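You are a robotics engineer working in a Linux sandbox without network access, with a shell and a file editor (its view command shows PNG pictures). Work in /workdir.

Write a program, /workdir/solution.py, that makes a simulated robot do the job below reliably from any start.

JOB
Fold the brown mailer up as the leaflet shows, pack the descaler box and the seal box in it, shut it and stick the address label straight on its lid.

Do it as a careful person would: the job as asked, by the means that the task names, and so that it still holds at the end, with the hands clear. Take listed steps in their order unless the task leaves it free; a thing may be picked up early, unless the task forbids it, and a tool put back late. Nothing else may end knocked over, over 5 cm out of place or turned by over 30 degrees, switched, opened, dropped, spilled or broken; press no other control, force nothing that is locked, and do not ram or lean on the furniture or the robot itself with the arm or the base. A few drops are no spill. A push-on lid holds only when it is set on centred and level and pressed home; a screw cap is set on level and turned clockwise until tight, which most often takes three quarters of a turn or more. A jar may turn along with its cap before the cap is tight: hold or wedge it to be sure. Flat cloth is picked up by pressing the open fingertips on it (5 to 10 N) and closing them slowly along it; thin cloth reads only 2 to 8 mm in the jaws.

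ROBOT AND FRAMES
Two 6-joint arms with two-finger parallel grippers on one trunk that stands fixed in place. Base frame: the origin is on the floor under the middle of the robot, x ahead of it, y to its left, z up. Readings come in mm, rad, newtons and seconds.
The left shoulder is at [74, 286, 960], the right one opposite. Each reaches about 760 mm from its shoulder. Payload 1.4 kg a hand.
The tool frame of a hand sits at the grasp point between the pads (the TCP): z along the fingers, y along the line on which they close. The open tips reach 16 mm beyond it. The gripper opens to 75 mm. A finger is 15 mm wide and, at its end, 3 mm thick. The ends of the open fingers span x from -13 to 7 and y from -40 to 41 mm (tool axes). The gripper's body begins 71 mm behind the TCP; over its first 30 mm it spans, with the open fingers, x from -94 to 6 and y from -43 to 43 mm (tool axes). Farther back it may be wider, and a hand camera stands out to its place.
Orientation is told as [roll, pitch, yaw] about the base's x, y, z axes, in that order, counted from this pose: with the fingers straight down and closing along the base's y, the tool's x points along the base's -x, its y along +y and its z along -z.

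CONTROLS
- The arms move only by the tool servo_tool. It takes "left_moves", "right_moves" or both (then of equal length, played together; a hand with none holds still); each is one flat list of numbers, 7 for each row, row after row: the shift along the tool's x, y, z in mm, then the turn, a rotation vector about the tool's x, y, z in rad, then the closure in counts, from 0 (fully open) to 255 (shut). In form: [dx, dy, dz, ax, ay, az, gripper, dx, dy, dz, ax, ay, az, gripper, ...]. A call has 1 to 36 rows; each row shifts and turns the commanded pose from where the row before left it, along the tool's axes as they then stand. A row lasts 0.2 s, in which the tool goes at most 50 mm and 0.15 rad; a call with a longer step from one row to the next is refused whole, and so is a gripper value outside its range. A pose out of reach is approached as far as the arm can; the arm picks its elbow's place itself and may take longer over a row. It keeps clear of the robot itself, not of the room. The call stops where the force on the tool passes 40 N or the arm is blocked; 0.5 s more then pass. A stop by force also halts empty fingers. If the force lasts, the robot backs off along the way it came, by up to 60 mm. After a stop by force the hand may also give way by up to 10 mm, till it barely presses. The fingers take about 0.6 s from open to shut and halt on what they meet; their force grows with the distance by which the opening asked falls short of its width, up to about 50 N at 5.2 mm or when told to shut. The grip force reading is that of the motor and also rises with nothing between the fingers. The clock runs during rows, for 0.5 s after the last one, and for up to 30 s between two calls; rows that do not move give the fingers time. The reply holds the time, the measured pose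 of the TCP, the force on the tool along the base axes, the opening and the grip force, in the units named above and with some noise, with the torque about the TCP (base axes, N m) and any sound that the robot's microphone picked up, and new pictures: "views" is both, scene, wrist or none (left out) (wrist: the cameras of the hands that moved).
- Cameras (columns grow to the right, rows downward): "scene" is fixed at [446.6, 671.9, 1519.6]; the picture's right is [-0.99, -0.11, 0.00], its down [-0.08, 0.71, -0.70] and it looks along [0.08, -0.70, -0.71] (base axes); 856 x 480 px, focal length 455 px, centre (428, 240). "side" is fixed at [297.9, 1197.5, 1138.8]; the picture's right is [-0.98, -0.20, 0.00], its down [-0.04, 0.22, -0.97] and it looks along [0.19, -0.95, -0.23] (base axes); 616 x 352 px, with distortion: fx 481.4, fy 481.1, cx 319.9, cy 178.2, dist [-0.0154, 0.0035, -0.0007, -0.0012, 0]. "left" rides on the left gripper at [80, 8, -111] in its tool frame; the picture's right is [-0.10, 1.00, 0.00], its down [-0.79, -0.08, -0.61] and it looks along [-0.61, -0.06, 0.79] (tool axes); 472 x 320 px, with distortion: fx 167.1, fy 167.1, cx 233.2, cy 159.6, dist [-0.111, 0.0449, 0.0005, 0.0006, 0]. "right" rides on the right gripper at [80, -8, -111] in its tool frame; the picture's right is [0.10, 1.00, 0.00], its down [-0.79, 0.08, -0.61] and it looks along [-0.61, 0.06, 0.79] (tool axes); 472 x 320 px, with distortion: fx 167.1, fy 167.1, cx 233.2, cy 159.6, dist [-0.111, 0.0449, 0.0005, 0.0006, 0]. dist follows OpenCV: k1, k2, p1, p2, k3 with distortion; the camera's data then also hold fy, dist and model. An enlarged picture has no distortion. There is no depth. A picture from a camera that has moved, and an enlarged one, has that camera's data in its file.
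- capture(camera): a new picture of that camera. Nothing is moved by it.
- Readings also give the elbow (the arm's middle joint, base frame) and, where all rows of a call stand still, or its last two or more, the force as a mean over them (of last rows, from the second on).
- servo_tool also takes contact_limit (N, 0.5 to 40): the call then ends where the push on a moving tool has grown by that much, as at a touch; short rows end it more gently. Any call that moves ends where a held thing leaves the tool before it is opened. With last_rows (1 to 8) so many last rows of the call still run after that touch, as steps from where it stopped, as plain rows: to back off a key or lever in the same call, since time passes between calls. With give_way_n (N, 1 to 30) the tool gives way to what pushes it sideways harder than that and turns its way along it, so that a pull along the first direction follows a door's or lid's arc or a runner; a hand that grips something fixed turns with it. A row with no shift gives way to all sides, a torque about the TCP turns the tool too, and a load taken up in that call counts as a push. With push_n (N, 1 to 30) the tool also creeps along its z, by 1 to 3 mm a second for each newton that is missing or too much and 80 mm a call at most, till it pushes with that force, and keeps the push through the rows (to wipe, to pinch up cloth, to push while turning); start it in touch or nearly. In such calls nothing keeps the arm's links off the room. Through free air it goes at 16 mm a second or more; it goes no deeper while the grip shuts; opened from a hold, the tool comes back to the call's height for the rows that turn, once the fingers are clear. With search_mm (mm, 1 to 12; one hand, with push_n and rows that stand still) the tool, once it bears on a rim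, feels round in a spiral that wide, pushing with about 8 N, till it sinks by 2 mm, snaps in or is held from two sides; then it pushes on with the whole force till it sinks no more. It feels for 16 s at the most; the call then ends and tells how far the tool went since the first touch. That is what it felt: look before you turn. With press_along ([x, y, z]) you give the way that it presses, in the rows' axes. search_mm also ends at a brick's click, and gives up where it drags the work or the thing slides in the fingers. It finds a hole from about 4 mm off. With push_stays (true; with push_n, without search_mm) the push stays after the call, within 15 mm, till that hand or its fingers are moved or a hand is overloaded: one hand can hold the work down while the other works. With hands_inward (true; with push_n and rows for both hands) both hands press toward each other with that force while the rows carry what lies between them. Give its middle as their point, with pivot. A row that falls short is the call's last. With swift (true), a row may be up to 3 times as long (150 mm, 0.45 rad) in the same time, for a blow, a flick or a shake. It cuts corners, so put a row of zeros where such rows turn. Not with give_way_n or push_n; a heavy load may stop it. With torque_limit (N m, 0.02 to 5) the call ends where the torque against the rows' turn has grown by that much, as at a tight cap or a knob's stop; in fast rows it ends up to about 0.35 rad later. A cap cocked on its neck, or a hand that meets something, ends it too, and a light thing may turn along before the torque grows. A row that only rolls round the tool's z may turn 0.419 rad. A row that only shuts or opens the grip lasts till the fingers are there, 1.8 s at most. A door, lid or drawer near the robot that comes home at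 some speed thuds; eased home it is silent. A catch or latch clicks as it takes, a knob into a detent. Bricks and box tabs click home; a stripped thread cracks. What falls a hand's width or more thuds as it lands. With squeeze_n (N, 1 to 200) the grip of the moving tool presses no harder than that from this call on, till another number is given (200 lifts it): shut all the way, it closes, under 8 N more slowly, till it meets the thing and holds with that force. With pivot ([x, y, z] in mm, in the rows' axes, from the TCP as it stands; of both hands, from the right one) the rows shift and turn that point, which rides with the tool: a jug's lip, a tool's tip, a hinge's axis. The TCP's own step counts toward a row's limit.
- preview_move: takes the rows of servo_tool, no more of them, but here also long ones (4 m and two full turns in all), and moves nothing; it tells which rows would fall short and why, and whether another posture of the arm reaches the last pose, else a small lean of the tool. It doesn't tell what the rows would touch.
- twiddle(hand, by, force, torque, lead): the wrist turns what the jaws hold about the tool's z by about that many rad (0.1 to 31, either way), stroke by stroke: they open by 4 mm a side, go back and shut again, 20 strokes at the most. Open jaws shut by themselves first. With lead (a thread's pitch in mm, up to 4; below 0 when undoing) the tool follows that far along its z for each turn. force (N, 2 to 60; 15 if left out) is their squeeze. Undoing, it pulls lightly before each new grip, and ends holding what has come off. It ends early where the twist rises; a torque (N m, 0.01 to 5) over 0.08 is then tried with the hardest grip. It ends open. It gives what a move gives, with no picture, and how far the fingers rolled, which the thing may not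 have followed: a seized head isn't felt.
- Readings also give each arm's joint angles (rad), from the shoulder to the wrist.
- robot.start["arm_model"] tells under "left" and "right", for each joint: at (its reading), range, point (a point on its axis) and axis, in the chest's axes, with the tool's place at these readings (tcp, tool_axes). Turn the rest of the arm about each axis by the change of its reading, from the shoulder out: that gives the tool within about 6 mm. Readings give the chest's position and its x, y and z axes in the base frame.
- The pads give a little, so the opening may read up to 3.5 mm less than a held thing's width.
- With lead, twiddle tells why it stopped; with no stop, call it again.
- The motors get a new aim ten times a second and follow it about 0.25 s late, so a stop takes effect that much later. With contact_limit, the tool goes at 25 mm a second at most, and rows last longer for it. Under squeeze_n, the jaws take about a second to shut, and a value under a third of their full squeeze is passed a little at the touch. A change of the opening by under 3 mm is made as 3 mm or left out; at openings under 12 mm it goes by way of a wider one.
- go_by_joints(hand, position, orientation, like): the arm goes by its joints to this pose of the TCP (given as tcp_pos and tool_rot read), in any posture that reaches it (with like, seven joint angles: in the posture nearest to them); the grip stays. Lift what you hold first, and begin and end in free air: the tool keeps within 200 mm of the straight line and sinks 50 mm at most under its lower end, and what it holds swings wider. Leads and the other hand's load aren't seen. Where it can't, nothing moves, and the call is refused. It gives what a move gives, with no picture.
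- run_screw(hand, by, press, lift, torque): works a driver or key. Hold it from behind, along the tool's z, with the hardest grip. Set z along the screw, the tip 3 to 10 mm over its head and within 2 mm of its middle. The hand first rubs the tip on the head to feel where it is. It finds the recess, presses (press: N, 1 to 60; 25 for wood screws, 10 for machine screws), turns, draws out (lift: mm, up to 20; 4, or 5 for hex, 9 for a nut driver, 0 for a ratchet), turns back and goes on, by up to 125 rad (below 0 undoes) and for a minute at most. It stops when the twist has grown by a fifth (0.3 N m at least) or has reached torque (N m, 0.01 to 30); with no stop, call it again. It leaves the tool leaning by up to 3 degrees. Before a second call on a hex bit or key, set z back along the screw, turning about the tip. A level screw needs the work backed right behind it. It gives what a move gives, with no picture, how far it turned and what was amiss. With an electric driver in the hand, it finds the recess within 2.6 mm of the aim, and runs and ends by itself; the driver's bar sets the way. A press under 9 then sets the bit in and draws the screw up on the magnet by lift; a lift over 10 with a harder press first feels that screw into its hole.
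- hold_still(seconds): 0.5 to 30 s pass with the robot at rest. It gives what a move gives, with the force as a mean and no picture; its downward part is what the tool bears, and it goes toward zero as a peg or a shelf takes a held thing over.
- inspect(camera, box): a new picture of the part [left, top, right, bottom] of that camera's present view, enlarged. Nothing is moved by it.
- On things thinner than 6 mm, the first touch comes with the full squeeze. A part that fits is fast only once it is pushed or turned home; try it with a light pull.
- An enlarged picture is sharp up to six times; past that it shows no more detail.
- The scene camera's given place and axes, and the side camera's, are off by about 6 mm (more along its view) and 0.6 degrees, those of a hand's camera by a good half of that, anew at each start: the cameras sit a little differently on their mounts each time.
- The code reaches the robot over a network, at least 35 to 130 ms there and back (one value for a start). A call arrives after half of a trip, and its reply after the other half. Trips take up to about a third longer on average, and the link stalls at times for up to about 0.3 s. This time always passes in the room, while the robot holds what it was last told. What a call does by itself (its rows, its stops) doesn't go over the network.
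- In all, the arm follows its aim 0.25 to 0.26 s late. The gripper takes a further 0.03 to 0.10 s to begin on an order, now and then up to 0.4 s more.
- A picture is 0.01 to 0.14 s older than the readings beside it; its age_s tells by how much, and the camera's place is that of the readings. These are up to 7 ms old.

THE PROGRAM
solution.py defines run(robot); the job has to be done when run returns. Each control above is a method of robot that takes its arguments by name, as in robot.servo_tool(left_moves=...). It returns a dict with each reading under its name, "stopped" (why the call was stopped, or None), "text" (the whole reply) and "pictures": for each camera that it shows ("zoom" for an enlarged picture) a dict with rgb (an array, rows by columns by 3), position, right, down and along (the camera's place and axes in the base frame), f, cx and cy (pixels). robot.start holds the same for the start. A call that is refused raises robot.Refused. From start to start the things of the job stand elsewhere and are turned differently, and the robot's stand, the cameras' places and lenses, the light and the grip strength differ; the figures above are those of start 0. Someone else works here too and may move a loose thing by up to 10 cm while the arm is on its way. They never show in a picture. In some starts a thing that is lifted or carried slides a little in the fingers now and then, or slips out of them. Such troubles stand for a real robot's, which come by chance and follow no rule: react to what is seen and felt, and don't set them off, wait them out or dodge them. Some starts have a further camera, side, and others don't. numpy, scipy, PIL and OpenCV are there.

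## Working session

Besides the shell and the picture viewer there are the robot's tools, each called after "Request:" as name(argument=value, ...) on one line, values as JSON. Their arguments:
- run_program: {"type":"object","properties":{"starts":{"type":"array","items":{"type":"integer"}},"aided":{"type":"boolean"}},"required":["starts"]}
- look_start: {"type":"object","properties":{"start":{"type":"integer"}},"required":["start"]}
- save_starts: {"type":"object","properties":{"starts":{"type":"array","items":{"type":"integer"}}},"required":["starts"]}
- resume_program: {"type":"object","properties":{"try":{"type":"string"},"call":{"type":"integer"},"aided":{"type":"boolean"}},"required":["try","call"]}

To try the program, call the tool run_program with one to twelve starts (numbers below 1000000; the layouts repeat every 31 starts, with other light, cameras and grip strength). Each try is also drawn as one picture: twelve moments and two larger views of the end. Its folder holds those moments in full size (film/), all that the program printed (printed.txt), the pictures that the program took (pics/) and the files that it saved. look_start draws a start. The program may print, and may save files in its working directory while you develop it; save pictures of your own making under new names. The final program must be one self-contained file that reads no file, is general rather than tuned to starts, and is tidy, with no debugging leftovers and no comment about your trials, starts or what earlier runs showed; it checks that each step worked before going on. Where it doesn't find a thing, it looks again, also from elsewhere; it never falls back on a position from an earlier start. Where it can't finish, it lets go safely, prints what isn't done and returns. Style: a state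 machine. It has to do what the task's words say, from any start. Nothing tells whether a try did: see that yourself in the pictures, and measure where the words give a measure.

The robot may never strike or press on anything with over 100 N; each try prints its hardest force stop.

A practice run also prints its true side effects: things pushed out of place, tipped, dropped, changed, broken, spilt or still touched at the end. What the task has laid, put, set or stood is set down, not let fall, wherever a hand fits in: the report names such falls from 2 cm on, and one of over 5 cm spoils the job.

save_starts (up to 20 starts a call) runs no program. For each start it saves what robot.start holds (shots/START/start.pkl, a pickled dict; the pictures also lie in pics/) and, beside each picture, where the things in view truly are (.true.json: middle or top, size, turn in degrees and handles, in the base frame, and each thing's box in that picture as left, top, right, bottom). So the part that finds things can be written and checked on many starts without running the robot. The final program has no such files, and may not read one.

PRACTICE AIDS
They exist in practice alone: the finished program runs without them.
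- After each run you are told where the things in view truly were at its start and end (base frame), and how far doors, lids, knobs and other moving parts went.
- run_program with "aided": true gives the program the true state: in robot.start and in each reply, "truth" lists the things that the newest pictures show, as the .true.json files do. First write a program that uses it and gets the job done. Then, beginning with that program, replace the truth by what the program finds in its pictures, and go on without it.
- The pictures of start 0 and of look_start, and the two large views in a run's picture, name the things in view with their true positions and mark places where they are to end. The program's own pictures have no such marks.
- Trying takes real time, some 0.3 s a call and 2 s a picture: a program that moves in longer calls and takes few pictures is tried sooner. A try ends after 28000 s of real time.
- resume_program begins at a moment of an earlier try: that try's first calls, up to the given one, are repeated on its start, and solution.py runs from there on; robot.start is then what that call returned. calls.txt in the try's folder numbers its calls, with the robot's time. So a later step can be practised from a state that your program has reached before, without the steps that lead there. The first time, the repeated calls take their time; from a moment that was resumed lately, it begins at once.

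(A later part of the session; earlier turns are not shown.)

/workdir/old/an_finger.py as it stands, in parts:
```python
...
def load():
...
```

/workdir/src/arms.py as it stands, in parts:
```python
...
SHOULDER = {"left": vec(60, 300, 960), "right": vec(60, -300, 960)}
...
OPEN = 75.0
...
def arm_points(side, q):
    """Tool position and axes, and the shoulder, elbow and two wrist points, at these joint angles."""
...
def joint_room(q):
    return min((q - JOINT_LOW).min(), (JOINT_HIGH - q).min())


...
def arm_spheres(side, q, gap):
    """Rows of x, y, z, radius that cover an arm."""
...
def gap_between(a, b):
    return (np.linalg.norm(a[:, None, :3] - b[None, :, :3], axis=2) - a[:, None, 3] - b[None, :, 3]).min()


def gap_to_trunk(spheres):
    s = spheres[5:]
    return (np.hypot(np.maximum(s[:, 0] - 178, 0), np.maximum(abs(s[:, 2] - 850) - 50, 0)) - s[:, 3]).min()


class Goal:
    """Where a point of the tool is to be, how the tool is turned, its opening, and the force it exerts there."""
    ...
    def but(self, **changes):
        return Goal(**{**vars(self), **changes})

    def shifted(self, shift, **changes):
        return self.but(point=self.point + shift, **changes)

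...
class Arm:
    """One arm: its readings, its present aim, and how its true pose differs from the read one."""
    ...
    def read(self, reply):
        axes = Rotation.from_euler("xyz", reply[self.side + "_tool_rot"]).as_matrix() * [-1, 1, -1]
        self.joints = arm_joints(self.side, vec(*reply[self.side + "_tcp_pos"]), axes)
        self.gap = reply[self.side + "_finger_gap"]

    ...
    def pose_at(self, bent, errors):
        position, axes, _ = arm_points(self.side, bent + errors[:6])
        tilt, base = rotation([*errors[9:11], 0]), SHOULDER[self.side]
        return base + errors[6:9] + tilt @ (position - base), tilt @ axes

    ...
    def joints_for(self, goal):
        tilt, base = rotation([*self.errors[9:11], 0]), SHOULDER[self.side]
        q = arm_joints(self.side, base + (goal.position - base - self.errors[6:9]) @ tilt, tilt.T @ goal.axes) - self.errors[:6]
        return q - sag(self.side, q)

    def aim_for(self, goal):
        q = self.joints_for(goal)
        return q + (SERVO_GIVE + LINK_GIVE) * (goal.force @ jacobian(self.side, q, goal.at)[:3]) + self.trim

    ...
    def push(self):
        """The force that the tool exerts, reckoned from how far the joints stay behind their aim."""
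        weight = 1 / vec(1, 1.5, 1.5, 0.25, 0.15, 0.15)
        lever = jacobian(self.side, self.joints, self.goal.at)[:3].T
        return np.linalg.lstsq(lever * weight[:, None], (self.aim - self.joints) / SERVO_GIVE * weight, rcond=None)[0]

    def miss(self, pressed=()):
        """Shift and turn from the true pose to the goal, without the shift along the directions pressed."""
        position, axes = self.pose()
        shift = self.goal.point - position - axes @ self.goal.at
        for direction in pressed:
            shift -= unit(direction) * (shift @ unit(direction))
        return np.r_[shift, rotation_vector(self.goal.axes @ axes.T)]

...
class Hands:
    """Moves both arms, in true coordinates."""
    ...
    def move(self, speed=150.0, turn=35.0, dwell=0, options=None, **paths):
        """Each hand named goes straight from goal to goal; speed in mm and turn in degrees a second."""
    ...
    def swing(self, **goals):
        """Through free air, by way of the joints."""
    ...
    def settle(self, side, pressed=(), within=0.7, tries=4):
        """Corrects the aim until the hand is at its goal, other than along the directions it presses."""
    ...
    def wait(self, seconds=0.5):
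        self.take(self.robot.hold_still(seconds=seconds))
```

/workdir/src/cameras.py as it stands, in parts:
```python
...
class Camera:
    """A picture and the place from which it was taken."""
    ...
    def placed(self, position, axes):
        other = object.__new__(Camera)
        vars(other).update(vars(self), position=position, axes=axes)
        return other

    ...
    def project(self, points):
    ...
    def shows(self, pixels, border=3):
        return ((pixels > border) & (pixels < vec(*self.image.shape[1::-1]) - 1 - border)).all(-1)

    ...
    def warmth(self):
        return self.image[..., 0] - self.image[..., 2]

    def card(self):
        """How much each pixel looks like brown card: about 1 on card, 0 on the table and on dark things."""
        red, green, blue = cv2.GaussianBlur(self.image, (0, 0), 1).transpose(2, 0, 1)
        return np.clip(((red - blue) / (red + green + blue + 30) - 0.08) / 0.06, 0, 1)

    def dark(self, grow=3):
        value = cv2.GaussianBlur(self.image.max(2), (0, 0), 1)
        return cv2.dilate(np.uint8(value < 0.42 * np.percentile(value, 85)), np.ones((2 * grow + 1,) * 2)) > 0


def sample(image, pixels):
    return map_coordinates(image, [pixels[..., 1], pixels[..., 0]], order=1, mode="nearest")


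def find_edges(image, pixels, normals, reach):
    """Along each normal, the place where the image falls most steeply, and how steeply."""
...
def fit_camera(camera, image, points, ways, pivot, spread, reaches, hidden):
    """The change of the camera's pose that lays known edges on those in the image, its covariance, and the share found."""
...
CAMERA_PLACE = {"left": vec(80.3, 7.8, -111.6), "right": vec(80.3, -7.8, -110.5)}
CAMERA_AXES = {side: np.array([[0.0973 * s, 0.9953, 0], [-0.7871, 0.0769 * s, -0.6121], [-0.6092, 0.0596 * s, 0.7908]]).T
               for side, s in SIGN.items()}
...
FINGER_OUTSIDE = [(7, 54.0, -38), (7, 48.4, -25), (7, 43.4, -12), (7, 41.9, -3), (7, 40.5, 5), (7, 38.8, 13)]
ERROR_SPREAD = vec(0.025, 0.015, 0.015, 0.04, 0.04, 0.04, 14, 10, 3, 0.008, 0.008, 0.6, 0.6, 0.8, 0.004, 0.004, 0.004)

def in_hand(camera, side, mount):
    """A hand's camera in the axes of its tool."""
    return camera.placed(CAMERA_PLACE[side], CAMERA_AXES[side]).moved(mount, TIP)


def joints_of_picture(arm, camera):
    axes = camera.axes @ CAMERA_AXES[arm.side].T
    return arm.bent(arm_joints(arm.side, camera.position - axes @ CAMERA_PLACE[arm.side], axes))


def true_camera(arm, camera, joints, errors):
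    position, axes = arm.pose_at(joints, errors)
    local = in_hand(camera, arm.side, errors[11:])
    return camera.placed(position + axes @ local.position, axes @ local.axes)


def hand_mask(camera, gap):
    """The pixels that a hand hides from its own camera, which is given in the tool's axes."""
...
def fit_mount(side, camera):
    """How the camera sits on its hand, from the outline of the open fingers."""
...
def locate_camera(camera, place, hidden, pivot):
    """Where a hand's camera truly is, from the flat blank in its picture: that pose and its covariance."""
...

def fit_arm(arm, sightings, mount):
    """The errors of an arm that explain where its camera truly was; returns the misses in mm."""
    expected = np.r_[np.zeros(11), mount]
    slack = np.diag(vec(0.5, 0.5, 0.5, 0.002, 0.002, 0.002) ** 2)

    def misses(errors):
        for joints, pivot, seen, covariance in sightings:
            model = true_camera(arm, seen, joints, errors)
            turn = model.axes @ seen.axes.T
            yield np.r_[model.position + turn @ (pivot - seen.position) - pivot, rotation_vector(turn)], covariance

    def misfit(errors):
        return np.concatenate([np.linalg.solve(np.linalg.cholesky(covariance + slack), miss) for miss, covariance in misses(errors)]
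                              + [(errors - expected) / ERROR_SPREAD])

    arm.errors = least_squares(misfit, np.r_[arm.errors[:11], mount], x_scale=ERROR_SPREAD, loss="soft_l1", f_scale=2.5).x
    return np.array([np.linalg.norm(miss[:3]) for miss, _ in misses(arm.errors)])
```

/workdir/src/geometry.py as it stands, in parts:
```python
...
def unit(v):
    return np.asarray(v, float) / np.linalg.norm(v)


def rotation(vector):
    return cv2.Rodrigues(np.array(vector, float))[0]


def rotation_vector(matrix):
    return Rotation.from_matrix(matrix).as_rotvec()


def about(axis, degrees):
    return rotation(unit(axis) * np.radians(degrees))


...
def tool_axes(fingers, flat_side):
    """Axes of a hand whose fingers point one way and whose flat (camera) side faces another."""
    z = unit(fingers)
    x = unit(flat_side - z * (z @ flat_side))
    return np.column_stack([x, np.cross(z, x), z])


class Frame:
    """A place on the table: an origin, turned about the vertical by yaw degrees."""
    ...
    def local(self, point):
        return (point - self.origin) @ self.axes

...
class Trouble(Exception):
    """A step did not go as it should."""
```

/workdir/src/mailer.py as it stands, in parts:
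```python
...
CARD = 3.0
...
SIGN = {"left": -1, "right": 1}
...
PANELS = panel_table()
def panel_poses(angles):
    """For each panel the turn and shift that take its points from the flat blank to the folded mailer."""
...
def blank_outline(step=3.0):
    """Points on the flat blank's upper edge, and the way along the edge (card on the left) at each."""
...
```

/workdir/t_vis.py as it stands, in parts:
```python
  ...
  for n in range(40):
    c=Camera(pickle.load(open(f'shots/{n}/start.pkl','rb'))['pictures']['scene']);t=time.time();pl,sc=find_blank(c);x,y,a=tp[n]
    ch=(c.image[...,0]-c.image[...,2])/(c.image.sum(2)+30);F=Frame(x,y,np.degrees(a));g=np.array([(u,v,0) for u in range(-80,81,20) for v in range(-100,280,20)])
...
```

```bash
cd /workdir && python3 - <<'EOF'
import re
s=open('src/cameras.py').read()
s=s.replace('''        red, green, blue = cv2.GaussianBlur(self.image, (0, 0), 1).transpose(2, 0, 1)
        return np.clip(((red - blue) / (red + green + blue + 30) - 0.08) / 0.06, 0, 1)
''','''        red, green, blue = cv2.GaussianBlur(self.image, (0, 0), 1).transpose(2, 0, 1)
        tint = (red - blue) / (red + green + blue + 30)
        browns = tint[(tint > 0.1) & (tint < 0.25)]
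        level = np.percentile(browns, 70) if browns.size > 300 else 0.16
        return np.clip((tint - level + 0.1) / 0.05, 0, 1)
''')
a=s.index('def fit_arm(')
s=s[:a]+'''def fit_arms(hands, sightings, mounts, place):
    """Sets the arms' errors so that they explain the sightings, each a camera's pose in the blank's axes.
    Returns where the blank then lies, and what remains unexplained of each sighting in mm."""
    slack = np.diag(vec(0.5, 0.5, 0.5, 0.002, 0.002, 0.002) ** 2)
    weights = [np.linalg.inv(np.linalg.cholesky(covariance + slack)) for *_, covariance in sightings]
    expected = np.concatenate([np.r_[np.zeros(11), mounts[side]] for side in mounts] + [np.zeros(3)])
    spread = np.r_[np.tile(ERROR_SPREAD, len(mounts)), 100, 100, 10]

    def misses(x):
        errors, blank = dict(zip(mounts, x[:-3].reshape(-1, 17))), place.moved(*x[-3:])
        for side, joints, pivot, seen, _ in sightings:
            model = true_camera(hands[side], seen, joints, errors[side])
            turn = blank.axes.T @ model.axes @ seen.axes.T
            shift = blank.local(model.position) + turn @ (pivot - seen.position) - pivot
            yield np.r_[blank.axes @ shift, blank.axes @ rotation_vector(turn)]

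    start = np.concatenate([np.r_[hands[side].errors[:11], mounts[side]] for side in mounts] + [np.zeros(3)])
    x = least_squares(lambda x: np.concatenate([w @ miss for w, miss in zip(weights, misses(x))] + [(x - expected) / spread]),
                      start, x_scale=spread, loss="soft_l1", f_scale=2.5, ftol=1e-4).x
    for side, errors in zip(mounts, x[:-3].reshape(-1, 17)):
        hands[side].errors = errors
    return place.moved(*x[-3:]), np.array([np.linalg.norm(miss[:3]) for miss in misses(x)])
'''
s=s.replace("0.04, 0.04, 0.04, 14, 10, 3,","0.04, 0.04, 0.04, 10, 2, 3,")
open('src/cameras.py','w').write(s)
EOF
cat > src/seeing.py <<'EOF'
from cameras import *

# ---------------------------------------------------------------- seeing the folded mailer


def panel_edges(step=4.0):
    """For each panel, points round the edge of both its faces, and the way along the edge at each."""
    edges = {}
    for name, (*_, corners) in PANELS.items():
        points, ways = [], []
        for a, b in zip(corners, corners[1:] + corners[:1]):
            a, b = vec(*a, 0), vec(*b, 0)
            count = max(1, int(np.linalg.norm(b - a) / step))
            points += [a + (b - a) * (i + 0.5) / count for i in range(count)]
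            ways += [unit(b - a)] * count
        edges[name] = np.vstack([points, points + CARD * Z]), np.vstack([ways, ways])
    return edges


def panel_rings():
    """Each panel's outline, with enough points on it to bend in a wide lens."""
    return {name: np.array([vec(*a, CARD / 2) + vec(*np.subtract(b, a), 0) * t
                            for a, b in zip(corners, corners[1:] + corners[:1]) for t in (0, 0.25, 0.5, 0.75)])
            for name, (*_, corners) in PANELS.items()}


EDGES, RINGS = panel_edges(), panel_rings()


class Mailer:
    """Where the mailer lies and how far each of its creases is folded, in degrees."""

    def __init__(self, place, angles=()):
        self.place, self.angles = place, {**dict.fromkeys(PANELS, 0.0), **dict(angles)}

    def changed(self, change, names):
        return Mailer(self.place.moved(*change[:3]), {**self.angles, **{n: self.angles[n] + d for n, d in zip(names, change[3:])}})

    def poses(self):
        return {name: (self.place.axes @ turn, self.place(shift)) for name, (turn, shift) in panel_poses(self.angles).items()}

    def point(self, panel, u, v, w=CARD / 2):
        turn, shift = self.poses()[panel]
        return turn @ vec(u, v, w) + shift

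    def edges(self):
        poses = self.poses()
        return (np.vstack([EDGES[name][0] @ turn.T + shift for name, (turn, shift) in poses.items()]),
                np.vstack([EDGES[name][1] @ turn.T for name, (turn, _) in poses.items()]))

    def silhouette(self, camera, scale=1.0, faces=(0,)):
        mask = np.zeros([int(n * scale) for n in camera.image.shape[:2]], np.uint8)
        for name, (turn, shift) in self.poses().items():
            for w in faces:
                pixels = (camera.project((RINGS[name] + w * Z) @ turn.T + shift) + 0.5) * scale - 0.5
                cv2.fillPoly(mask, [np.int32(np.clip(pixels, -4000, 4000) * 16)], 1, shift=4)
        return mask


class View:
    """A camera in its true place, and which of its pixels the robot hides."""

    def __init__(self, camera, hidden):
        self.camera, self.hidden, self.warmth = camera, np.uint8(hidden), camera.warmth()
        self.scale = 200 / camera.image.shape[1]
        size = [int(n * self.scale) for n in camera.image.shape[1::-1]]
        self.votes = cv2.resize((camera.card() - 0.5) * (hidden == 0), size, interpolation=cv2.INTER_AREA)

    def agreement(self, mailer):
        return float((self.votes * mailer.silhouette(self.camera, self.scale)).sum())


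def search_mailer(views, mailer, doubts, drift):
    """Moves the mailer and its doubtful creases, step by smaller step, till its silhouette covers the card best."""
    names = list(doubts)
    spread = vec(drift, drift, drift / 2.5, *doubts.values())
    change = np.zeros(len(spread))

    def merit(x):
        return sum(view.agreement(mailer.changed(x, names)) for view in views) - 2 * ((x / spread) ** 2).sum()

    best = merit(change)
    for size in (1, 0.5, 0.25, 0.25, 0.12):
        for k in range(len(spread)):
            for trial in [change + np.eye(len(spread))[k] * spread[k] * size * t for t in (-2, -1, -0.5, 0.5, 1, 2)]:
                score = merit(trial)
                if score > best:
                    best, change = score, trial
    return change, spread


def fit_mailer(views, mailer, doubts, drift=8.0):
    """The mailer as the views show it, the share of its outline found, and how sure each doubtful crease now is."""
    names = list(doubts)
    change, spread = search_mailer(views, mailer, doubts, drift)
    for reach in (6, 4, 3, 2):
        guess, found, expected = mailer.changed(change, names), [], 0
        points, ways = guess.edges()
        for view in views:
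            cover = guess.silhouette(view.camera, 2.0, (-CARD / 2, CARD / 2))
            pixels, normals = view.camera.normals(points, ways)
            normals *= np.where(sample(cover, 2 * (pixels + 3 * normals) + 0.5) > 0, -1, 1)[:, None]
            covered = [sample(cover, 2 * (pixels + k * normals) + 0.5) > 0 for k in (-3, 0.9, 2, 4)]
            seen = covered[0] & ~np.any(covered[1:], 0) & view.camera.shows(pixels) & (sample(view.hidden, pixels) == 0)
            if seen.sum() > 10:
                edges, fall = find_edges(view.warmth, pixels[seen], normals[seen], reach)
                clear = fall > 0.2 * np.percentile(fall, 75)
                found.append((view.camera, np.flatnonzero(seen)[clear], edges[clear], normals[seen][clear]))
                expected += seen.sum()
        if not found:
            return mailer, 0.0, doubts

        def misfit(x):
            points = mailer.changed(x, names).edges()[0]
            return np.concatenate([((camera.project(points[used]) - edges) * normals).sum(1)
                                   for camera, used, edges, normals in found] + [x / spread])

        fit = least_squares(misfit, change, loss="cauchy", f_scale=max(0.7, reach / 4), x_scale=spread, ftol=1e-4)
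        change = fit.x
    sure = 2 * np.sqrt(np.diag(np.linalg.pinv(fit.jac.T @ fit.jac)))[3:]
    return mailer.changed(change, names), (abs(fit.fun[:-len(spread)]) < 1.5).sum() / expected, dict(zip(names, sure))


class Eyes:
    """Takes pictures and puts their cameras in their true places."""

    def __init__(self, hands):
        self.hands, self.robot = hands, hands.robot
        self.scene = Camera(self.robot.start["pictures"]["scene"])
        self.scene_error = np.zeros(6), self.scene.position

    def picture(self, name):
        return Camera(self.robot.capture(camera=name)["pictures"][name])

    def robot_mask(self, camera, sides):
        mask = np.zeros(camera.image.shape[:2], np.uint8)
        for arm in (self.hands[side] for side in sides):
            for sphere in arm_spheres(arm.side, arm.joints + arm.errors[:6], arm.gap):
                centre = sphere[:3] + arm.errors[6:9]
                depth = (centre - camera.position) @ camera.axes[:, 2]
                if depth > 1.5 * sphere[3]:
                    radius = (sphere[3] + 5) / depth * camera.focal[0] + 2
                    cv2.circle(mask, [int(v) for v in camera.project(centre)], int(radius), 1, -1)
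        return mask

    def hand_view(self, side):
        arm, camera = self.hands[side], self.picture(side)
        true = true_camera(arm, camera, joints_of_picture(arm, camera), arm.errors)
        hidden = hand_mask(in_hand(camera, side, arm.errors[11:]), arm.gap) | self.robot_mask(true, set(SIGN) - {side})
        return View(true, hidden | camera.dark(2))

    def scene_view(self, centre=None, half=300.0):
        if centre is None:
            camera = self.picture("scene")
        else:
            given = self.scene.moved(*self.scene_error)
            pixels = given.project(centre + half * np.array([X, -X, Y, -Y, 0.8 * Z]))
            size = vec(*self.scene.image.shape[1::-1])
            box = np.r_[np.clip(pixels.min(0), 0, size - 40), np.clip(pixels.max(0), 40, size)]
            camera = Camera(self.robot.inspect(camera="scene", box=[int(v) for v in box])["pictures"]["zoom"])
        camera = camera.moved(*self.scene_error)
        return View(camera, self.robot_mask(camera, SIGN) | camera.dark(2))
EOF
cat > src/job.py <<'EOF'
from seeing import *

# ---------------------------------------------------------------- the job

PARKED = {"left": Goal((250, 560, 900), tool_axes(-Z, -X - Y), OPEN), "right": Goal((250, -440, 930), tool_axes(-Z, -X + 0.5 * Y), OPEN)}
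TURNING_SPOT = vec(400, 305, TABLE)
WALL_SPOT = Frame(420, 210, 10)


def upright(side, point, closing):
    """Axes of a hand that points down and closes along a direction, with the wrist turned the lesser way."""
    flat_side = np.cross(Z, closing)
    return tool_axes(-Z, flat_side * np.sign(flat_side @ (SHOULDER[side] - point)))


class Job:
    def __init__(self, robot):
        self.hands = Hands(robot)
        self.eyes = Eyes(self.hands)
        self.mailer = None

    def park(self, *sides):
        self.hands.swing(**{side: PARKED[side] for side in sides})

    def find_blank(self):
        self.park("left", "right")
        place, score = find_blank(self.eyes.scene_view().camera)
        if score < 0.45:
            raise Trouble("the flat mailer was not found")
        self.mailer = Mailer(place)

    def drag(self, pivot, stations, force=8.0):
        """The left hand presses on the card with both open fingers at a point of it, and takes it from place to place."""
        hands, place = self.hands, self.mailer.place
        middle = (place.yaw + stations[-1].yaw) / 2
        flat_side = about(Z, place.yaw - middle) @ -X
        closing = max((place.axes[:, 0], place.axes[:, 1]), key=lambda way: -abs(way @ flat_side))
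        flat_side = np.cross(Z, closing) * np.sign(np.cross(Z, closing) @ flat_side)
        held = place.axes.T @ tool_axes(-Z, flat_side)
        goal = Goal(place(*pivot, CARD), place.axes @ held, OPEN)
        hands.swing(left=goal.shifted(70 * Z))
        hands.move(speed=80, left=[goal.shifted(8 * Z), goal.but(force=-force * Z)])
        for station in stations:
            hands.move(speed=80, turn=20, left=Goal(station(*pivot, CARD), station.axes @ held, OPEN, force=-force * Z))
        hands.settle("left", pressed=[Z], within=2)
        goal = hands["left"].goal.but(force=(0, 0, 0))
        hands.move(speed=80, left=[goal, goal.shifted(70 * Z)])
        self.mailer.place = stations[-1]

    def position_blank(self):
        place, pivot = self.mailer.place, (0, 80)
        stations = [Frame(*(TURNING_SPOT - about(Z, yaw) @ vec(*pivot, 0))[:2], yaw) for yaw in np.linspace(place.yaw, WALL_SPOT.yaw, 4)]
        self.drag(pivot, stations + [WALL_SPOT])
        self.park("left")

    def calibration_goals(self, side, count):
        """Postures, as unlike each other as can be, from which the hand's camera sees the blank."""
        arm, place, choices = self.hands[side], self.mailer.place, []
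        dice = np.random.default_rng(0)
        while len(choices) < 150:
            point = place(dice.uniform(-170, 130), dice.uniform(-170, 200), dice.uniform(45, 130))
            axes = rotation(vec(dice.uniform(-0.9, 0.9), dice.uniform(-0.8, 0.3), 0)) @ about(Z, dice.uniform(-150, 150)) @ tool_axes(-Z, -X)
            goal = Goal(point, axes, OPEN)
            eye, look = goal.position + axes @ CAMERA_PLACE[side], axes @ CAMERA_AXES[side][:, 2]
            if look[2] > -0.55 or np.linalg.norm(eye + look * (TABLE - eye[2]) / look[2] - place(0, 50, 0)) > 150:
                continue
            joints = arm.joints_for(goal)
            spheres = arm_spheres(side, joints, OPEN)
            floor = TABLE + np.where(spheres[:, 1] < 90, 115, 35)
            if joint_room(joints) > 0.15 and gap_to_trunk(spheres) > 30 and (spheres[:, 2] - spheres[:, 3] > floor).all():
                choices.append((joints, goal))
        weight = vec(2, 1.5, 1, 1, 1.3, 0.5)
        chosen = [min(choices, key=lambda choice: abs(choice[0][4] - np.pi / 2) + abs(choice[0][5]))]
        while len(chosen) < count:
            chosen.append(max(choices, key=lambda choice: min(np.linalg.norm((choice[0] - c[0]) * weight) for c in chosen)))
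        return [chosen[0][1]] + [goal for _, goal in sorted(chosen[1:], key=lambda choice: choice[0][5])]

    def calibrate(self):
        hands, eyes = self.hands, self.eyes
        scene = eyes.scene_view(self.mailer.place(0, 70, 0), 330)
        in_scene, score = find_blank(scene.camera)
        place, sightings, mounts = in_scene, [], {}
        self.mailer = Mailer(place)
        for side in SIGN:
            arm, shots = hands[side], []
            goals = self.calibration_goals(side, 11)
            hands.swing(**{side: goals[0].shifted(40 * Z)})
            for goal in goals:
                hands.swing(**{side: goal})
                hands.wait()
                camera = eyes.picture(side)
                shots.append((camera, joints_of_picture(arm, camera)))
            hands.swing(**{side: goals[0].shifted(40 * Z)})
            self.park(side)
            brightest = shots[0][0].placed(np.zeros(3), np.eye(3))
            brightest.image = np.percentile([camera.image for camera, _ in shots], 75, axis=0)
            mounts[side] = fit_mount(side, brightest)
            if mounts[side] is None:
                raise Trouble(f"the {side} hand's fingers were not seen")
            hidden = hand_mask(in_hand(brightest, side, mounts[side]), OPEN)
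            for camera, joints in shots:
                pivot = arm.pose_at(joints, arm.errors)[0]
                found = locate_camera(true_camera(arm, camera, joints, arm.errors), place, hidden, pivot)
                if found:
                    seen = found[0].placed(place.local(found[0].position), place.axes.T @ found[0].axes)
                    sightings.append((side, joints, place.local(pivot), seen, found[1]))
                    place, misses = fit_arms(hands, sightings, mounts, place)
            if sum(sighting[0] == side for sighting in sightings) < 7 or np.median(misses) > 2.5:
                raise Trouble(f"the {side} arm could not be measured against the blank")
        self.misses = misses
        pivot = in_scene.origin
        rough = np.r_[place.origin - pivot, 0, 0, np.radians(place.yaw - in_scene.yaw)]
        points, ways = blank_outline()
        moved = scene.camera.moved(rough, pivot)
        fit = fit_camera(moved, scene.warmth, place(points), ways @ place.axes.T, place.origin,
                         vec(3, 3, 10, 0.012, 0.012, 0.005), (6, 4, 3, 2), scene.hidden)
        true, given = moved.moved(fit[0], place.origin), eyes.scene
        eyes.scene_error = np.r_[true.position - given.position, rotation_vector(true.axes @ scene.camera.axes.T @ rotation(eyes.scene_error[0][3:]))], given.position
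        self.mailer = Mailer(place)
EOF
cat > src/dev.py <<'EOF'
"""experiment helpers: a spying robot, checkpoints for resume, dry runs"""
import pickle,glob,os,sys,traceback,json
from job import *
np.set_printoptions(precision=1,suppress=True,linewidth=200)
SHORT={'front wall':'F','back wall':'B','right front ear':'rfe','left front ear':'lfe','right back ear':'rbe','left back ear':'lbe','right outer wall':'RO','left outer wall':'LO','right wall top':'RT','left wall top':'LT','right inner wall':'RI','left inner wall':'LI','lid':'LID','right lid wing':'rw','left lid wing':'lw'}
KNOWN={'stopped','text','time_s','pictures','truth','chest position','chest axes'}
class Spy:
    def __init__(s,robot): s.robot=robot;s.start=robot.start;s.n=0;s.truth=robot.start.get('truth');s.Refused=robot.Refused;s.last=robot.start;s.log=[]
    def __getattr__(s,name):
        def call(**k):
            r=getattr(s.robot,name)(**k);s.n+=1
            if r.get('truth'): s.truth=r['truth']
            if 'left_tcp_pos' in r:
                s.last=r;extra={k:v for k,v in r.items() if k not in KNOWN and not k.startswith(('left_','right_')) and 'joints allow' not in k}
                if extra: print('   #%d extra'%s.n,extra)
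            s.log.append((s.n,name,s.angles(),r.get('time_s')))
            return r
        return call
    def things(s):
        t=s.truth;t=t['things'] if isinstance(t,dict) else t
        return {x['name']:x for x in t or []}
    def angles(s):
        th=s.things();m=th.get('brown mailer',{})
        return '%s y%d%s '%(','.join(str(int(v)) for v in m.get('centre',[])),m.get('yaw',0),' t%d'%m['tilt'] if m.get('tilt') else '')+' '.join('%s=%d'%(SHORT.get(n[13:],n[13:]),t['now']) for n,t in sorted(th.items()) if 'now' in t and abs(t['now'])>=1)
class Dev(Job):
    dry=False
    def __init__(s,robot):
        s.spy=Spy(robot);Job.__init__(s,s.spy)
    def show(s,tag,*sides):
        o='#%d %s'%(s.spy.n,tag);f=lambda v:','.join('%.0f'%x for x in v)
        for h in sides:
            a=s.hands[h];M=s.mailer.place.axes if s.mailer else np.eye(3);o+=' |%s e%s F%s'%(h[0],f(-a.miss()[:3]@M),f(a.push()@M))+(' g%.1f'%a.gap if abs(a.gap-a.goal.gap)>1.5 else '')
        print(o,'|',s.spy.angles())
    def seen(s,tag=''):
        m=s.mailer;print('   seen',tag,m.place.origin[:2],'%.1f'%m.place.yaw,' '.join('%s=%.0f'%(''.join(w[0] for w in n.split()) if ' ' in n else n,a) for n,a in m.angles.items() if abs(a)>=1))
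    def checkpoint(s,name):
        if s.dry: return
        st={k:v for k,v in vars(s).items() if k not in('spy','hands','eyes')}
        pickle.dump((s.spy.n,st,s.hands.arms,{k:v for k,v in vars(s.eyes).items() if k not in('hands','robot')}),open('cp_%s.pkl'%name,'wb'));print('checkpoint',name,'call',s.spy.n)
    def restore(s,run,name):
        s.spy.n,st,s.hands.arms,ey=pickle.load(open(glob.glob('/workdir/runs/%s*/cp_%s.pkl'%(run,name))[0],'rb'));vars(s).update(st);vars(s.eyes).update(ey)
        if s.dry: s.spy.robot.set(s.hands.arms)
    def snap(s,cam='scene',centre=None,half=220):
        if s.dry: return
        if cam in SIGN: return s.eyes.picture(cam)
        c=Camera(s.spy.start['pictures'][cam]) if cam in s.spy.start.get('pictures',{}) else s.cams[cam]
        P=s.mailer.place(0,0,50) if centre is None else centre;x,y=c.project(P);h=half/((P-c.position)@c.axes[:,2])*c.focal[0];H,W=c.image.shape[:2]
        s.spy.inspect(camera=cam,box=[int(max(0,x-h*1.3)),int(max(0,y-h)),int(min(W,x+h*1.3)),int(min(H,y+h))])
    def overlay(s,views,name):
        for i,v in enumerate(views):
            im=np.ascontiguousarray(np.uint8(v.camera.image[...,::-1]));k=2 if im.shape[1]<500 else 1;im=cv2.resize(im,None,fx=k,fy=k)
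            for p in v.camera.project(s.mailer.edges()[0][::2]): cv2.circle(im,tuple(int(x) for x in np.clip((p+.5)*k,-9,5000)),0,(0,0,255),-1)
            cv2.imwrite('ov_%04d_%s%d.png'%(s.spy.n,name,i),im)
def experiment(f):
    def run(robot):
        d=Dev(robot);d.dry=getattr(robot,'dry',False) is True
        d.cams={k:Camera(v) for k,v in robot.start.get('pictures',{}).items() if k in('scene','side')}
        try: f(d)
        except Trouble as e:
            print('TROUBLE',e,[l.strip()[-60:] for l in traceback.format_exc().split('\n') if 'File' in l][1:-2])
            d.show('trouble','left','right');d.snap()
        finally:
            if not d.dry: pickle.dump(d.spy.log,open('log.pkl','wb'))
    return run
EOF
cat > solution.py <<'EOF'
import sys; sys.path.insert(0,'/workdir/src')
from dev import *
@experiment
def run(d):
    d.find_blank();d.seen();d.show('found')
    d.position_blank();d.snap();d.show('dragged')
    d.calibrate();d.seen();print(d.misses)
    for a in d.hands.arms.values(): print(a.errors*np.r_[[57.3]*6,1,1,1,57,57,1,1,1,57,57,57])
    v=d.eyes.scene_view(d.mailer.place(0,70,0));d.overlay([v],'s');m,q,_=fit_mailer([v],d.mailer,{});print(m.place.origin,m.place.yaw,q)
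    d.checkpoint('cal')
EOF
cat > mock.py <<'EOF'
"""dry run: python3 mock.py START ; ideal arms, drawn pictures; reports clearances"""
import sys,glob,json,pickle,runpy,os; sys.path.insert(0,'/workdir/src')
import dev
from dev import *
class Mock:
    dry=True
    class Refused(Exception): pass
    def __init__(s,n):
        s.start=pickle.load(open(f'/workdir/shots/{n}/start.pkl','rb'));s.r=dict(s.start);s.k=0
        s.c={h:[*arm_points(h,Arm(h,s.r).joints)[:2],0] for h in SIGN};s.job=None
    def set(s,arms):
        s.c={h:[*arm_points(h,a.aim)[:2],255*(1-a.goal.gap/75)] for h,a in arms.items()}
    def out(s):
        for h,c in s.c.items():
            p,R=c[:2]
            if s.job and h in s.loaded: p,R,_=arm_points(h,s.loaded[h])
            s.r[h+'_tcp_pos']=list(p);s.r[h+'_tool_rot']=list(Rotation.from_matrix(R*[-1,1,-1]).as_euler('xyz'));s.r[h+'_finger_gap']=75*(1-c[2]/255)
        return dict(s.r,stopped=None,text='')
    loaded={}
    def __getattr__(s,n): return lambda **k:s.out()
def play(self,steps,options):
    """ideal motion, with checks"""
    w={};job=JOB[0];job.spy.n+=1
    for goals in (dict(zip(steps,row)) for row in zip(*steps.values())):
        for h,g in goals.items():
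            a=self[h];a.goal=g;a.trim=np.zeros(6);a.aim=a.aim_for(g);a.joints=a.joints_for(g);a.gap=g.gap
            for q in(a.aim,a.joints):
                if joint_room(q)<.04: w[h+' reach']=min(w.get(h+' reach',(9,)),(round(joint_room(q),2),str(np.degrees(q).round())))
            if min(a.aim[4],np.pi-a.aim[4])<.2: w[h+' singular']=1
        def low(k,v,lim):
            if v<lim: w[k]=min(w.get(k,99),round(v))
        sp={h:arm_spheres(h,self[h].aim,self[h].gap) for h in SIGN};low('arms(aim)',gap_between(*sp.values()),5)
        for h in steps: low(h+' trunk',gap_to_trunk(sp[h]),0)
        sp={h:arm_spheres(h,self[h].joints,self[h].gap) for h in SIGN};low('arms',gap_between(*sp.values()),5)
        for h in steps:
            g=goals[h];P=hand_points(g.gap)@g.axes.T+g.position;low(h+' table',min(P[:,2].min(),(sp[h][:29,2]-sp[h][:29,3]).min())-TABLE,-.5)
            low(h+' board',(np.hypot(np.maximum(sp[h][:,1]-20,0),np.maximum(sp[h][:,2]-830,0))-sp[h][:,3]).min() if getattr(job,'mind_board',True) else 9,0)
            if job.mailer:
                for name,(T,sh) in job.mailer.poses().items():
                    if name in getattr(job,'touching',()) or not any(abs(job.mailer.angles[k])>5 for k in chain(name)): continue
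                    L=(sp[h][:,:3]-sh)@T;poly=np.float32(PANELS[name][3]);near=abs(L[:,2]-1.5)<sp[h][:,3]+1
                    for l,r in zip(L[near],sp[h][near,3]):
                        if r>11: low(h+' '+name,np.hypot(max(0,-cv2.pointPolygonTest(poly,(l[0],l[1]),True)),l[2]-1.5)-r-1.5,0)
    if w:
        f=[x for x in traceback.extract_stack() if x.filename.endswith(('job.py','solution.py','steps.py'))][-1];key=(f.name,f.lineno,tuple(w))
        if key not in SAID or os.environ.get('ALL'): print('MOCK',f.name,f.lineno,w,file=sys.stderr)
        SAID.add(key)
SAID=set()
def chain(n): return [] if n is None else [n]+chain(PANELS[n][0])
def hand_points(gap):
    P=[(x,s*(gap/2+y),z) for s in(-1,1) for x,z,t in((7,16,3),(-7,16,3),(-22,-3,8),(-44,-23,15),(-64,-36,20),(-101,-47,25),(7,-50,25),(7,-70,27),(-94,-70,27)) for y in(0,t)]
    return np.array(P+[(x,y,z) for x in(-94,6) for y in(-43,43) for z in(-71,-101)]+[(x,y,z) for x in(70,105) for y in(-22,22) for z in(-100,-136)],float)
JOB=[]
if __name__=='__main__':
    Hands.play=play;Hands.settle=lambda *a,**k:None;Arm.correct=lambda *a,**k:None;Hands.wait=lambda *a,**k:None
    init=Dev.__init__
    def init2(s,r): init(s,r);JOB.append(s)
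    Dev.__init__=init2;n=int(sys.argv[1]) if len(sys.argv)>1 else 0
    def fb(s): s.park('left','right');x,y,a=json.load(open('/workdir/truepose.json'))[n];s.mailer=Mailer(Frame(x,y,np.degrees(a)))
    Dev.find_blank=fb
    def cal(s):
        for h in SIGN:
            G=s.calibration_goals(h,11)
            for g in [G[0].shifted(40*Z)]+G+[G[0].shifted(40*Z)]: s.hands.swing(**{h:g})
            s.park(h)
        s.misses=0
    Dev.calibrate=cal;Dev.look=lambda *a,**k:None
    os.makedirs('/tmp/mock',exist_ok=True);os.chdir('/tmp/mock')
    if not os.environ.get('V'): sys.stdout=open('out.txt','w')
    try: runpy.run_path('/workdir/solution.py')['run'](Mock(n))
    finally: print('mock done',file=sys.stderr)
EOF
for n in 0 17 26 12; do python3 mock.py $n 2>&1 | grep -v '^  '; done
```

```text
MOCK drag 42 {'left board': -5}
MOCK run 7 {'right trunk': -1}
mock done
Traceback (most recent call last):
KeyError: 'zoom'
MOCK run 7 {'right trunk': -1}
mock done
Traceback (most recent call last):
KeyError: 'zoom'
MOCK run 7 {'right trunk': -1}
mock done
Traceback (most recent call last):
KeyError: 'zoom'
MOCK run 7 {'right trunk': -1}
mock done
Traceback (most recent call last):
KeyError: 'zoom'
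```

Request:
run_program(starts=[0,17,26], aided=true)

```text
start 0: the program ran to its end; ended at 148 s after 90 calls; force stops 0; side effects: none; picture: runs/020_start0/film.png
truly, at the start (base frame, mm): brown mailer middle [424.0, 115.0, 741.0], turned -84.0 degrees; descaler box middle [561.0, -416.0, 762.0], turned -17.0 degrees; brown mailer inside top [428.0, 115.0, 743.0], turned -84.0 degrees; seal box middle [586.0, -335.0, 761.0], turned -17.0 degrees; address label middle [616.0, -241.0, 827.0], turned -17.0 degrees; brown mailer right front ear middle [345.0, -16.0, 741.0], turned to -0.0 degrees (shut 90.0, open 0.0); brown mailer front wall middle [332.0, 106.0, 741.0], turned to 0.0 degrees (shut 90.0, open 0.0); brown mailer right outer wall middle [437.0, -15.0, 741.0], turned to 0.0 degrees (shut 90.0, open 0.0); brown mailer right wall top middle [440.0, -49.0, 741.0], turned to 0.0 degrees (shut 90.0, open 0.0); brown mailer left front ear middle [321.0, 228.0, 741.0], turned to -0.0 degrees (shut 90.0, open 0.0); brown mailer right inner wall middle [443.0, -84.0, 741.0], turned to 0.0 degrees (shut 90.0, open 0.0); brown mailer left outer wall middle [412.0, 244.0, 741.0], turned to 0.0 degrees (shut 90.0, open 0.0); brown mailer right back ear middle [527.0, 2.0, 741.0], turned to 0.0 degrees (shut 90.0, open 0.0); brown mailer back wall middle [517.0, 124.0, 741.0], turned to -0.0 degrees (shut 90.0, open 0.0); brown mailer left wall top middle [408.0, 279.0, 741.0], turned to 0.0 degrees (shut 90.0, open 0.0); brown mailer left inner wall middle [405.0, 313.0, 741.0], turned to 0.0 degrees (shut 90.0, open 0.0)
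truly, at the end (base frame, mm): brown mailer middle [379.0, 230.0, 741.0], turned -86.0 degrees; descaler box middle [561.0, -416.0, 762.0], turned -17.0 degrees; brown mailer inside top [383.0, 231.0, 743.0], turned -86.0 degrees; seal box middle [586.0, -335.0, 761.0], turned -17.0 degrees; address label middle [616.0, -241.0, 827.0], turned -17.0 degrees; brown mailer left inner wall middle [365.0, 429.0, 742.0], turned to -0.0 degrees (shut 90.0, open 0.0); brown mailer left wall top middle [368.0, 395.0, 742.0], turned to -0.0 degrees (shut 90.0, open 0.0); brown mailer left front ear middle [279.0, 346.0, 742.0], turned to 0.0 degrees (shut 90.0, open 0.0); brown mailer left outer wall middle [370.0, 360.0, 742.0], turned to 0.0 degrees (shut 90.0, open 0.0); brown mailer left back ear middle [462.0, 359.0, 742.0], turned to 0.0 degrees (shut 90.0, open 0.0); brown mailer front wall middle [286.0, 224.0, 742.0], turned to 0.0 degrees (shut 90.0, open 0.0); brown mailer left lid wing middle [556.0, 353.0, 742.0], turned to 0.0 degrees (shut 90.0, open 0.0); service pack board middle [595.0, -306.0, 746.0], turned -17.0 degrees; brown mailer back wall middle [472.0, 237.0, 741.0], turned to -0.0 degrees (shut 90.0, open 0.0)
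truly, parts that move: brown mailer right front ear turns from 90 (shut) to 0 (open) degrees: -0 at the start, -0 to -0 on the way, 0 at the end; brown mailer front wall turns from 90 (shut) to 0 (open) degrees: 0 at the start, 0 to 0 on the way, 0 at the end; brown mailer right outer wall turns from 90 (shut) to 0 (open) degrees: 0 at the start, 0 to 0 on the way, 0 at the end; brown mailer right wall top turns from 90 (shut) to 0 (open) degrees: 0 at the start, 0 to 0 on the way, -0 at the end; brown mailer left front ear turns from 90 (shut) to 0 (open) degrees: -0 at the start, -0 to -0 on the way, 0 at the end; brown mailer right inner wall turns from 90 (shut) to 0 (open) degrees: 0 at the start, 0 to 0 on the way, 0 at the end; brown mailer left outer wall turns from 90 (shut) to 0 (open) degrees: 0 at the start, 0 to 0 on the way, 0 at the end; brown mailer right back ear turns from 90 (shut) to 0 (open) degrees: 0 at the start, 0 to 0 on the way, 0 at the end
   seen  [427.  122.1] -84.8 
#2 found | 424,115,741 y-84 
#16 dragged | 379,230,741 y-86 
   seen  [379.7 228.2] -86.7 
[0.6 0.5 1.9 1.3 0.8 0.3 0.8 1.6 0.7 0.8 0.8 0.5 1.6 0.9 0.9 0.6 1.6 1.1 1.3 0.8 1.1 2.1]
[-0.8  0.8  0.1 -1.7  0.9 -1.2 -5.7  0.2 -0.7 -0.2 -1.2 -1.7 -2.3 -4.2 -0.  -0.2  0.1]
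[-0.3  1.2 -0.3  2.5 -0.8 -1.7  5.7 -0.2 -0.6  0.  -0.9  0.7  0.3  3.4 -0.3 -0.1 -0. ]
[379.8 227.5 740. ] -86.64969208752409 0.9739952718676123
checkpoint cal call 90

start 17: the program ran to its end; ended at 146 s after 90 calls; force stops 0; side effects: none; picture: runs/020_start17/film.png
truly, at the start (base frame, mm): brown mailer middle [316.0, 205.0, 741.0], turned -138.0 degrees; descaler box middle [379.0, -149.0, 762.0], turned -100.0 degrees; brown mailer inside top [319.0, 202.0, 743.0], turned -138.0 degrees; seal box middle [463.0, -163.0, 761.0], turned -100.0 degrees; address label middle [559.0, -180.0, 827.0], turned -100.0 degrees; brown mailer back wall middle [379.0, 136.0, 741.0], turned to -0.0 degrees (shut 90.0, open 0.0); brown mailer right outer wall middle [220.0, 118.0, 741.0], turned to 0.0 degrees (shut 90.0, open 0.0); brown mailer right back ear middle [287.0, 55.0, 741.0], turned to 0.0 degrees (shut 90.0, open 0.0); brown mailer right wall top middle [194.0, 95.0, 741.0], turned to 0.0 degrees (shut 90.0, open 0.0); brown mailer front wall middle [254.0, 274.0, 741.0], turned to 0.0 degrees (shut 90.0, open 0.0); brown mailer right front ear middle [164.0, 191.0, 741.0], turned to -0.0 degrees (shut 90.0, open 0.0); brown mailer right lid wing middle [359.0, -7.0, 741.0], turned to 0.0 degrees (shut 90.0, open 0.0); brown mailer right inner wall middle [168.0, 72.0, 741.0], turned to 0.0 degrees (shut 90.0, open 0.0); brown mailer lid middle [440.0, 68.0, 741.0], turned to 0.0 degrees (shut 90.0, open 0.0); brown mailer left outer wall middle [413.0, 292.0, 741.0], turned to 0.0 degrees (shut 90.0, open 0.0); brown mailer left back ear middle [468.0, 219.0, 741.0], turned to 0.0 degrees (shut 90.0, open 0.0)
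truly, at the end (base frame, mm): brown mailer middle [374.0, 323.0, 742.0], turned -130.0 degrees; descaler box middle [379.0, -149.0, 762.0], turned -100.0 degrees; brown mailer inside top [377.0, 320.0, 743.0], turned -130.0 degrees; seal box middle [463.0, -163.0, 761.0], turned -100.0 degrees; address label middle [559.0, -180.0, 827.0], turned -100.0 degrees; brown mailer left front ear middle [382.0, 476.0, 742.0], turned to 0.0 degrees (shut 90.0, open 0.0); brown mailer front wall middle [303.0, 382.0, 742.0], turned to 0.0 degrees (shut 90.0, open 0.0); brown mailer left outer wall middle [457.0, 423.0, 742.0], turned to 0.0 degrees (shut 90.0, open 0.0); brown mailer left wall top middle [479.0, 450.0, 742.0], turned to -0.0 degrees (shut 90.0, open 0.0); brown mailer left inner wall middle [501.0, 476.0, 742.0], turned to 0.0 degrees (shut 90.0, open 0.0); brown mailer right front ear middle [225.0, 287.0, 742.0], turned to 0.0 degrees (shut 90.0, open 0.0); brown mailer right outer wall middle [291.0, 223.0, 741.0], turned to -0.0 degrees (shut 90.0, open 0.0); brown mailer left back ear middle [523.0, 359.0, 742.0], turned to 0.0 degrees (shut 90.0, open 0.0); brown mailer back wall middle [446.0, 263.0, 741.0], turned to 0.0 degrees (shut 90.0, open 0.0); brown mailer right wall top middle [269.0, 196.0, 741.0], turned to 0.0 degrees (shut 90.0, open 0.0); service pack board middle [492.0, -168.0, 746.0], turned -100.0 degrees
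truly, parts that move: brown mailer back wall turns from 90 (shut) to 0 (open) degrees: -0 at the start, -0 to -0 on the way, 0 at the end; brown mailer right outer wall turns from 90 (shut) to 0 (open) degrees: 0 at the start, 0 to 0 on the way, -0 at the end; brown mailer right back ear turns from 90 (shut) to 0 (open) degrees: 0 at the start, 0 to 0.1 on the way, 0.1 at the end; brown mailer right wall top turns from 90 (shut) to 0 (open) degrees: 0 at the start, 0 to 0 on the way, 0 at the end; brown mailer front wall turns from 90 (shut) to 0 (open) degrees: 0 at the start, 0 to 0 on the way, 0 at the end; brown mailer right front ear turns from 90 (shut) to 0 (open) degrees: -0 at the start, -0 to -0 on the way, 0 at the end; brown mailer right lid wing turns from 90 (shut) to 0 (open) degrees: 0 at the start, 0 to 0.1 on the way, 0.1 at the end; brown mailer right inner wall turns from 90 (shut) to 0 (open) degrees: 0 at the start, 0 to 0 on the way, 0 at the end
   seen  [317.7 191.4] -137.7 
#2 found | 316,205,741 y-138 
#16 dragged | 374,323,742 y-130 
   seen  [372.1 323.7] -129.8 
[1.6 1.2 1.4 1.4 0.8 0.4 1.1 0.8 0.8 0.5 0.9 0.9 1.2 2.  1.9 1.7 0.5 1.7 1.  0.5 0.9 1.1]
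[-0.5  0.9  0.4 -1.4  1.5 -2.1 -5.1  0.6  1.6 -0.1 -1.  -2.5  0.8 -2.3  0.1 -0.  -0.2]
[-0.5  1.1 -0.1  2.   0.9  1.1  5.1 -0.6  1.7 -0.3 -0.9  3.6 -2.5 -5.5 -0.  -0.1 -0.4]
[372.2 323.6 740. ] -129.79604906167117 0.9444444444444444
checkpoint cal call 90

start 26: the program ran to its end; ended at 137 s after 90 calls; force stops 0; side effects: none; picture: runs/020_start26/film.png
truly, at the start (base frame, mm): brown mailer middle [346.0, 263.0, 741.0], turned -36.0 degrees; descaler box middle [313.0, -269.0, 762.0], turned -20.0 degrees; brown mailer inside top [349.0, 266.0, 743.0], turned -36.0 degrees; seal box middle [342.0, -189.0, 761.0], turned -20.0 degrees; address label middle [375.0, -97.0, 827.0], turned -20.0 degrees; label feeder middle [388.0, -61.0, 789.0], turned -20.0 degrees; service pack board middle [352.0, -161.0, 746.0], turned -20.0 degrees; brown mailer front wall middle [291.0, 188.0, 741.0], turned to 0.0 degrees (shut 90.0, open 0.0); brown mailer right front ear middle [390.0, 117.0, 741.0], turned to -0.0 degrees (shut 90.0, open 0.0); brown mailer right outer wall middle [451.0, 186.0, 741.0], turned to 0.0 degrees (shut 90.0, open 0.0); brown mailer left front ear middle [194.0, 262.0, 741.0], turned to -0.0 degrees (shut 90.0, open 0.0); brown mailer right wall top middle [479.0, 165.0, 741.0], turned to 0.0 degrees (shut 90.0, open 0.0); brown mailer left outer wall middle [242.0, 340.0, 741.0], turned to 0.0 degrees (shut 90.0, open 0.0); brown mailer right inner wall middle [507.0, 145.0, 741.0], turned to 0.0 degrees (shut 90.0, open 0.0); brown mailer back wall middle [402.0, 338.0, 741.0], turned to -0.0 degrees (shut 90.0, open 0.0); brown mailer left wall top middle [214.0, 361.0, 741.0], turned to 0.0 degrees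 (shut 90.0, open 0.0)
truly, at the end (base frame, mm): brown mailer middle [362.0, 230.0, 741.0], turned -37.0 degrees; descaler box middle [313.0, -269.0, 762.0], turned -20.0 degrees; brown mailer inside top [364.0, 233.0, 743.0], turned -37.0 degrees; seal box middle [342.0, -189.0, 761.0], turned -20.0 degrees; address label middle [375.0, -97.0, 827.0], turned -20.0 degrees; brown mailer left lid wing middle [385.0, 445.0, 742.0], turned to 0.0 degrees (shut 90.0, open 0.0); brown mailer left back ear middle [319.0, 377.0, 742.0], turned to 0.0 degrees (shut 90.0, open 0.0); brown mailer left inner wall middle [203.0, 350.0, 742.0], turned to 0.0 degrees (shut 90.0, open 0.0); brown mailer left wall top middle [230.0, 329.0, 742.0], turned to -0.0 degrees (shut 90.0, open 0.0); brown mailer left outer wall middle [258.0, 308.0, 742.0], turned to 0.0 degrees (shut 90.0, open 0.0); brown mailer lid middle [473.0, 378.0, 742.0], turned to -0.0 degrees (shut 90.0, open 0.0); brown mailer tuck flap middle [526.0, 448.0, 741.0], turned to 0.0 degrees (shut 90.0, open 0.0); brown mailer back wall middle [418.0, 305.0, 742.0], turned to 0.0 degrees (shut 90.0, open 0.0); service pack board middle [352.0, -161.0, 746.0], turned -20.0 degrees; brown mailer left front ear middle [209.0, 230.0, 742.0], turned to 0.0 degrees (shut 90.0, open 0.0); brown mailer right lid wing middle [562.0, 312.0, 742.0], turned to 0.0 degrees (shut 90.0, open 0.0)
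truly, parts that move: brown mailer front wall turns from 90 (shut) to 0 (open) degrees: 0 at the start, 0 to 0 on the way, 0 at the end; brown mailer right front ear turns from 90 (shut) to 0 (open) degrees: -0 at the start, -0 to -0 on the way, 0 at the end; brown mailer right outer wall turns from 90 (shut) to 0 (open) degrees: 0 at the start, 0 to 0 on the way, -0 at the end; brown mailer left front ear turns from 90 (shut) to 0 (open) degrees: -0 at the start, -0 to -0 on the way, 0 at the end; brown mailer right wall top turns from 90 (shut) to 0 (open) degrees: 0 at the start, 0 to 0 on the way, 0 at the end; brown mailer left outer wall turns from 90 (shut) to 0 (open) degrees: 0 at the start, 0 to 0 on the way, 0 at the end; brown mailer right inner wall turns from 90 (shut) to 0 (open) degrees: 0 at the start, 0 to 0 on the way, 0 at the end; brown mailer back wall turns from 90 (shut) to 0 (open) degrees: -0 at the start, -0 to -0 on the way, 0 at the end
   seen  [372.1 259.9] -36.6 
#2 found | 346,263,741 y-36 
#16 dragged | 362,230,741 y-37 
   seen  [361.1 234. ] -36.7 
[0.8 1.7 1.1 0.6 1.6 1.2 0.8 2.  3.  0.9 0.3 1.5 0.5 1.2 2.9 0.7 1.  1.  1.4 2.1 2.6 1.6]
[-0.2  0.8  0.1  0.7  1.7  1.4  1.  -1.7 -1.   0.1 -1.  -3.3 -0.  -0.3  0.1  0.2  0.1]
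[ 0.2  0.7  0.5 -1.3 -0.2 -0.2 -1.   1.7  2.3 -0.3 -0.9  6.2 -4.  -9.2  0.2 -0.3 -0. ]
[362.  235.1 740. ] -36.68261247503956 0.8507795100222717
checkpoint cal call 90
```

```bash
cd /workdir && tail -n 30 runs/020*/printed.txt
```

```text
==> runs/020_start0/printed.txt <==
   seen  [427.  122.1] -84.8 
#2 found | 424,115,741 y-84 
#16 dragged | 379,230,741 y-86 
   seen  [379.7 228.2] -86.7 
[0.6 0.5 1.9 1.3 0.8 0.3 0.8 1.6 0.7 0.8 0.8 0.5 1.6 0.9 0.9 0.6 1.6 1.1 1.3 0.8 1.1 2.1]
[-0.8  0.8  0.1 -1.7  0.9 -1.2 -5.7  0.2 -0.7 -0.2 -1.2 -1.7 -2.3 -4.2 -0.  -0.2  0.1]
[-0.3  1.2 -0.3  2.5 -0.8 -1.7  5.7 -0.2 -0.6  0.  -0.9  0.7  0.3  3.4 -0.3 -0.1 -0. ]
[379.8 227.5 740. ] -86.64969208752409 0.9739952718676123
checkpoint cal call 90

==> runs/020_start17/printed.txt <==
   seen  [317.7 191.4] -137.7 
#2 found | 316,205,741 y-138 
#16 dragged | 374,323,742 y-130 
   seen  [372.1 323.7] -129.8 
[1.6 1.2 1.4 1.4 0.8 0.4 1.1 0.8 0.8 0.5 0.9 0.9 1.2 2.  1.9 1.7 0.5 1.7 1.  0.5 0.9 1.1]
[-0.5  0.9  0.4 -1.4  1.5 -2.1 -5.1  0.6  1.6 -0.1 -1.  -2.5  0.8 -2.3  0.1 -0.  -0.2]
[-0.5  1.1 -0.1  2.   0.9  1.1  5.1 -0.6  1.7 -0.3 -0.9  3.6 -2.5 -5.5 -0.  -0.1 -0.4]
[372.2 323.6 740. ] -129.79604906167117 0.9444444444444444
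checkpoint cal call 90

==> runs/020_start26/printed.txt <==
   seen  [372.1 259.9] -36.6 
#2 found | 346,263,741 y-36 
#16 dragged | 362,230,741 y-37 
   seen  [361.1 234. ] -36.7 
[0.8 1.7 1.1 0.6 1.6 1.2 0.8 2.  3.  0.9 0.3 1.5 0.5 1.2 2.9 0.7 1.  1.  1.4 2.1 2.6 1.6]
[-0.2  0.8  0.1  0.7  1.7  1.4  1.  -1.7 -1.   0.1 -1.  -3.3 -0.  -0.3  0.1  0.2  0.1]
[ 0.2  0.7  0.5 -1.3 -0.2 -0.2 -1.   1.7  2.3 -0.3 -0.9  6.2 -4.  -9.2  0.2 -0.3 -0. ]
[362.  235.1 740. ] -36.68261247503956 0.8507795100222717
checkpoint cal call 90
```

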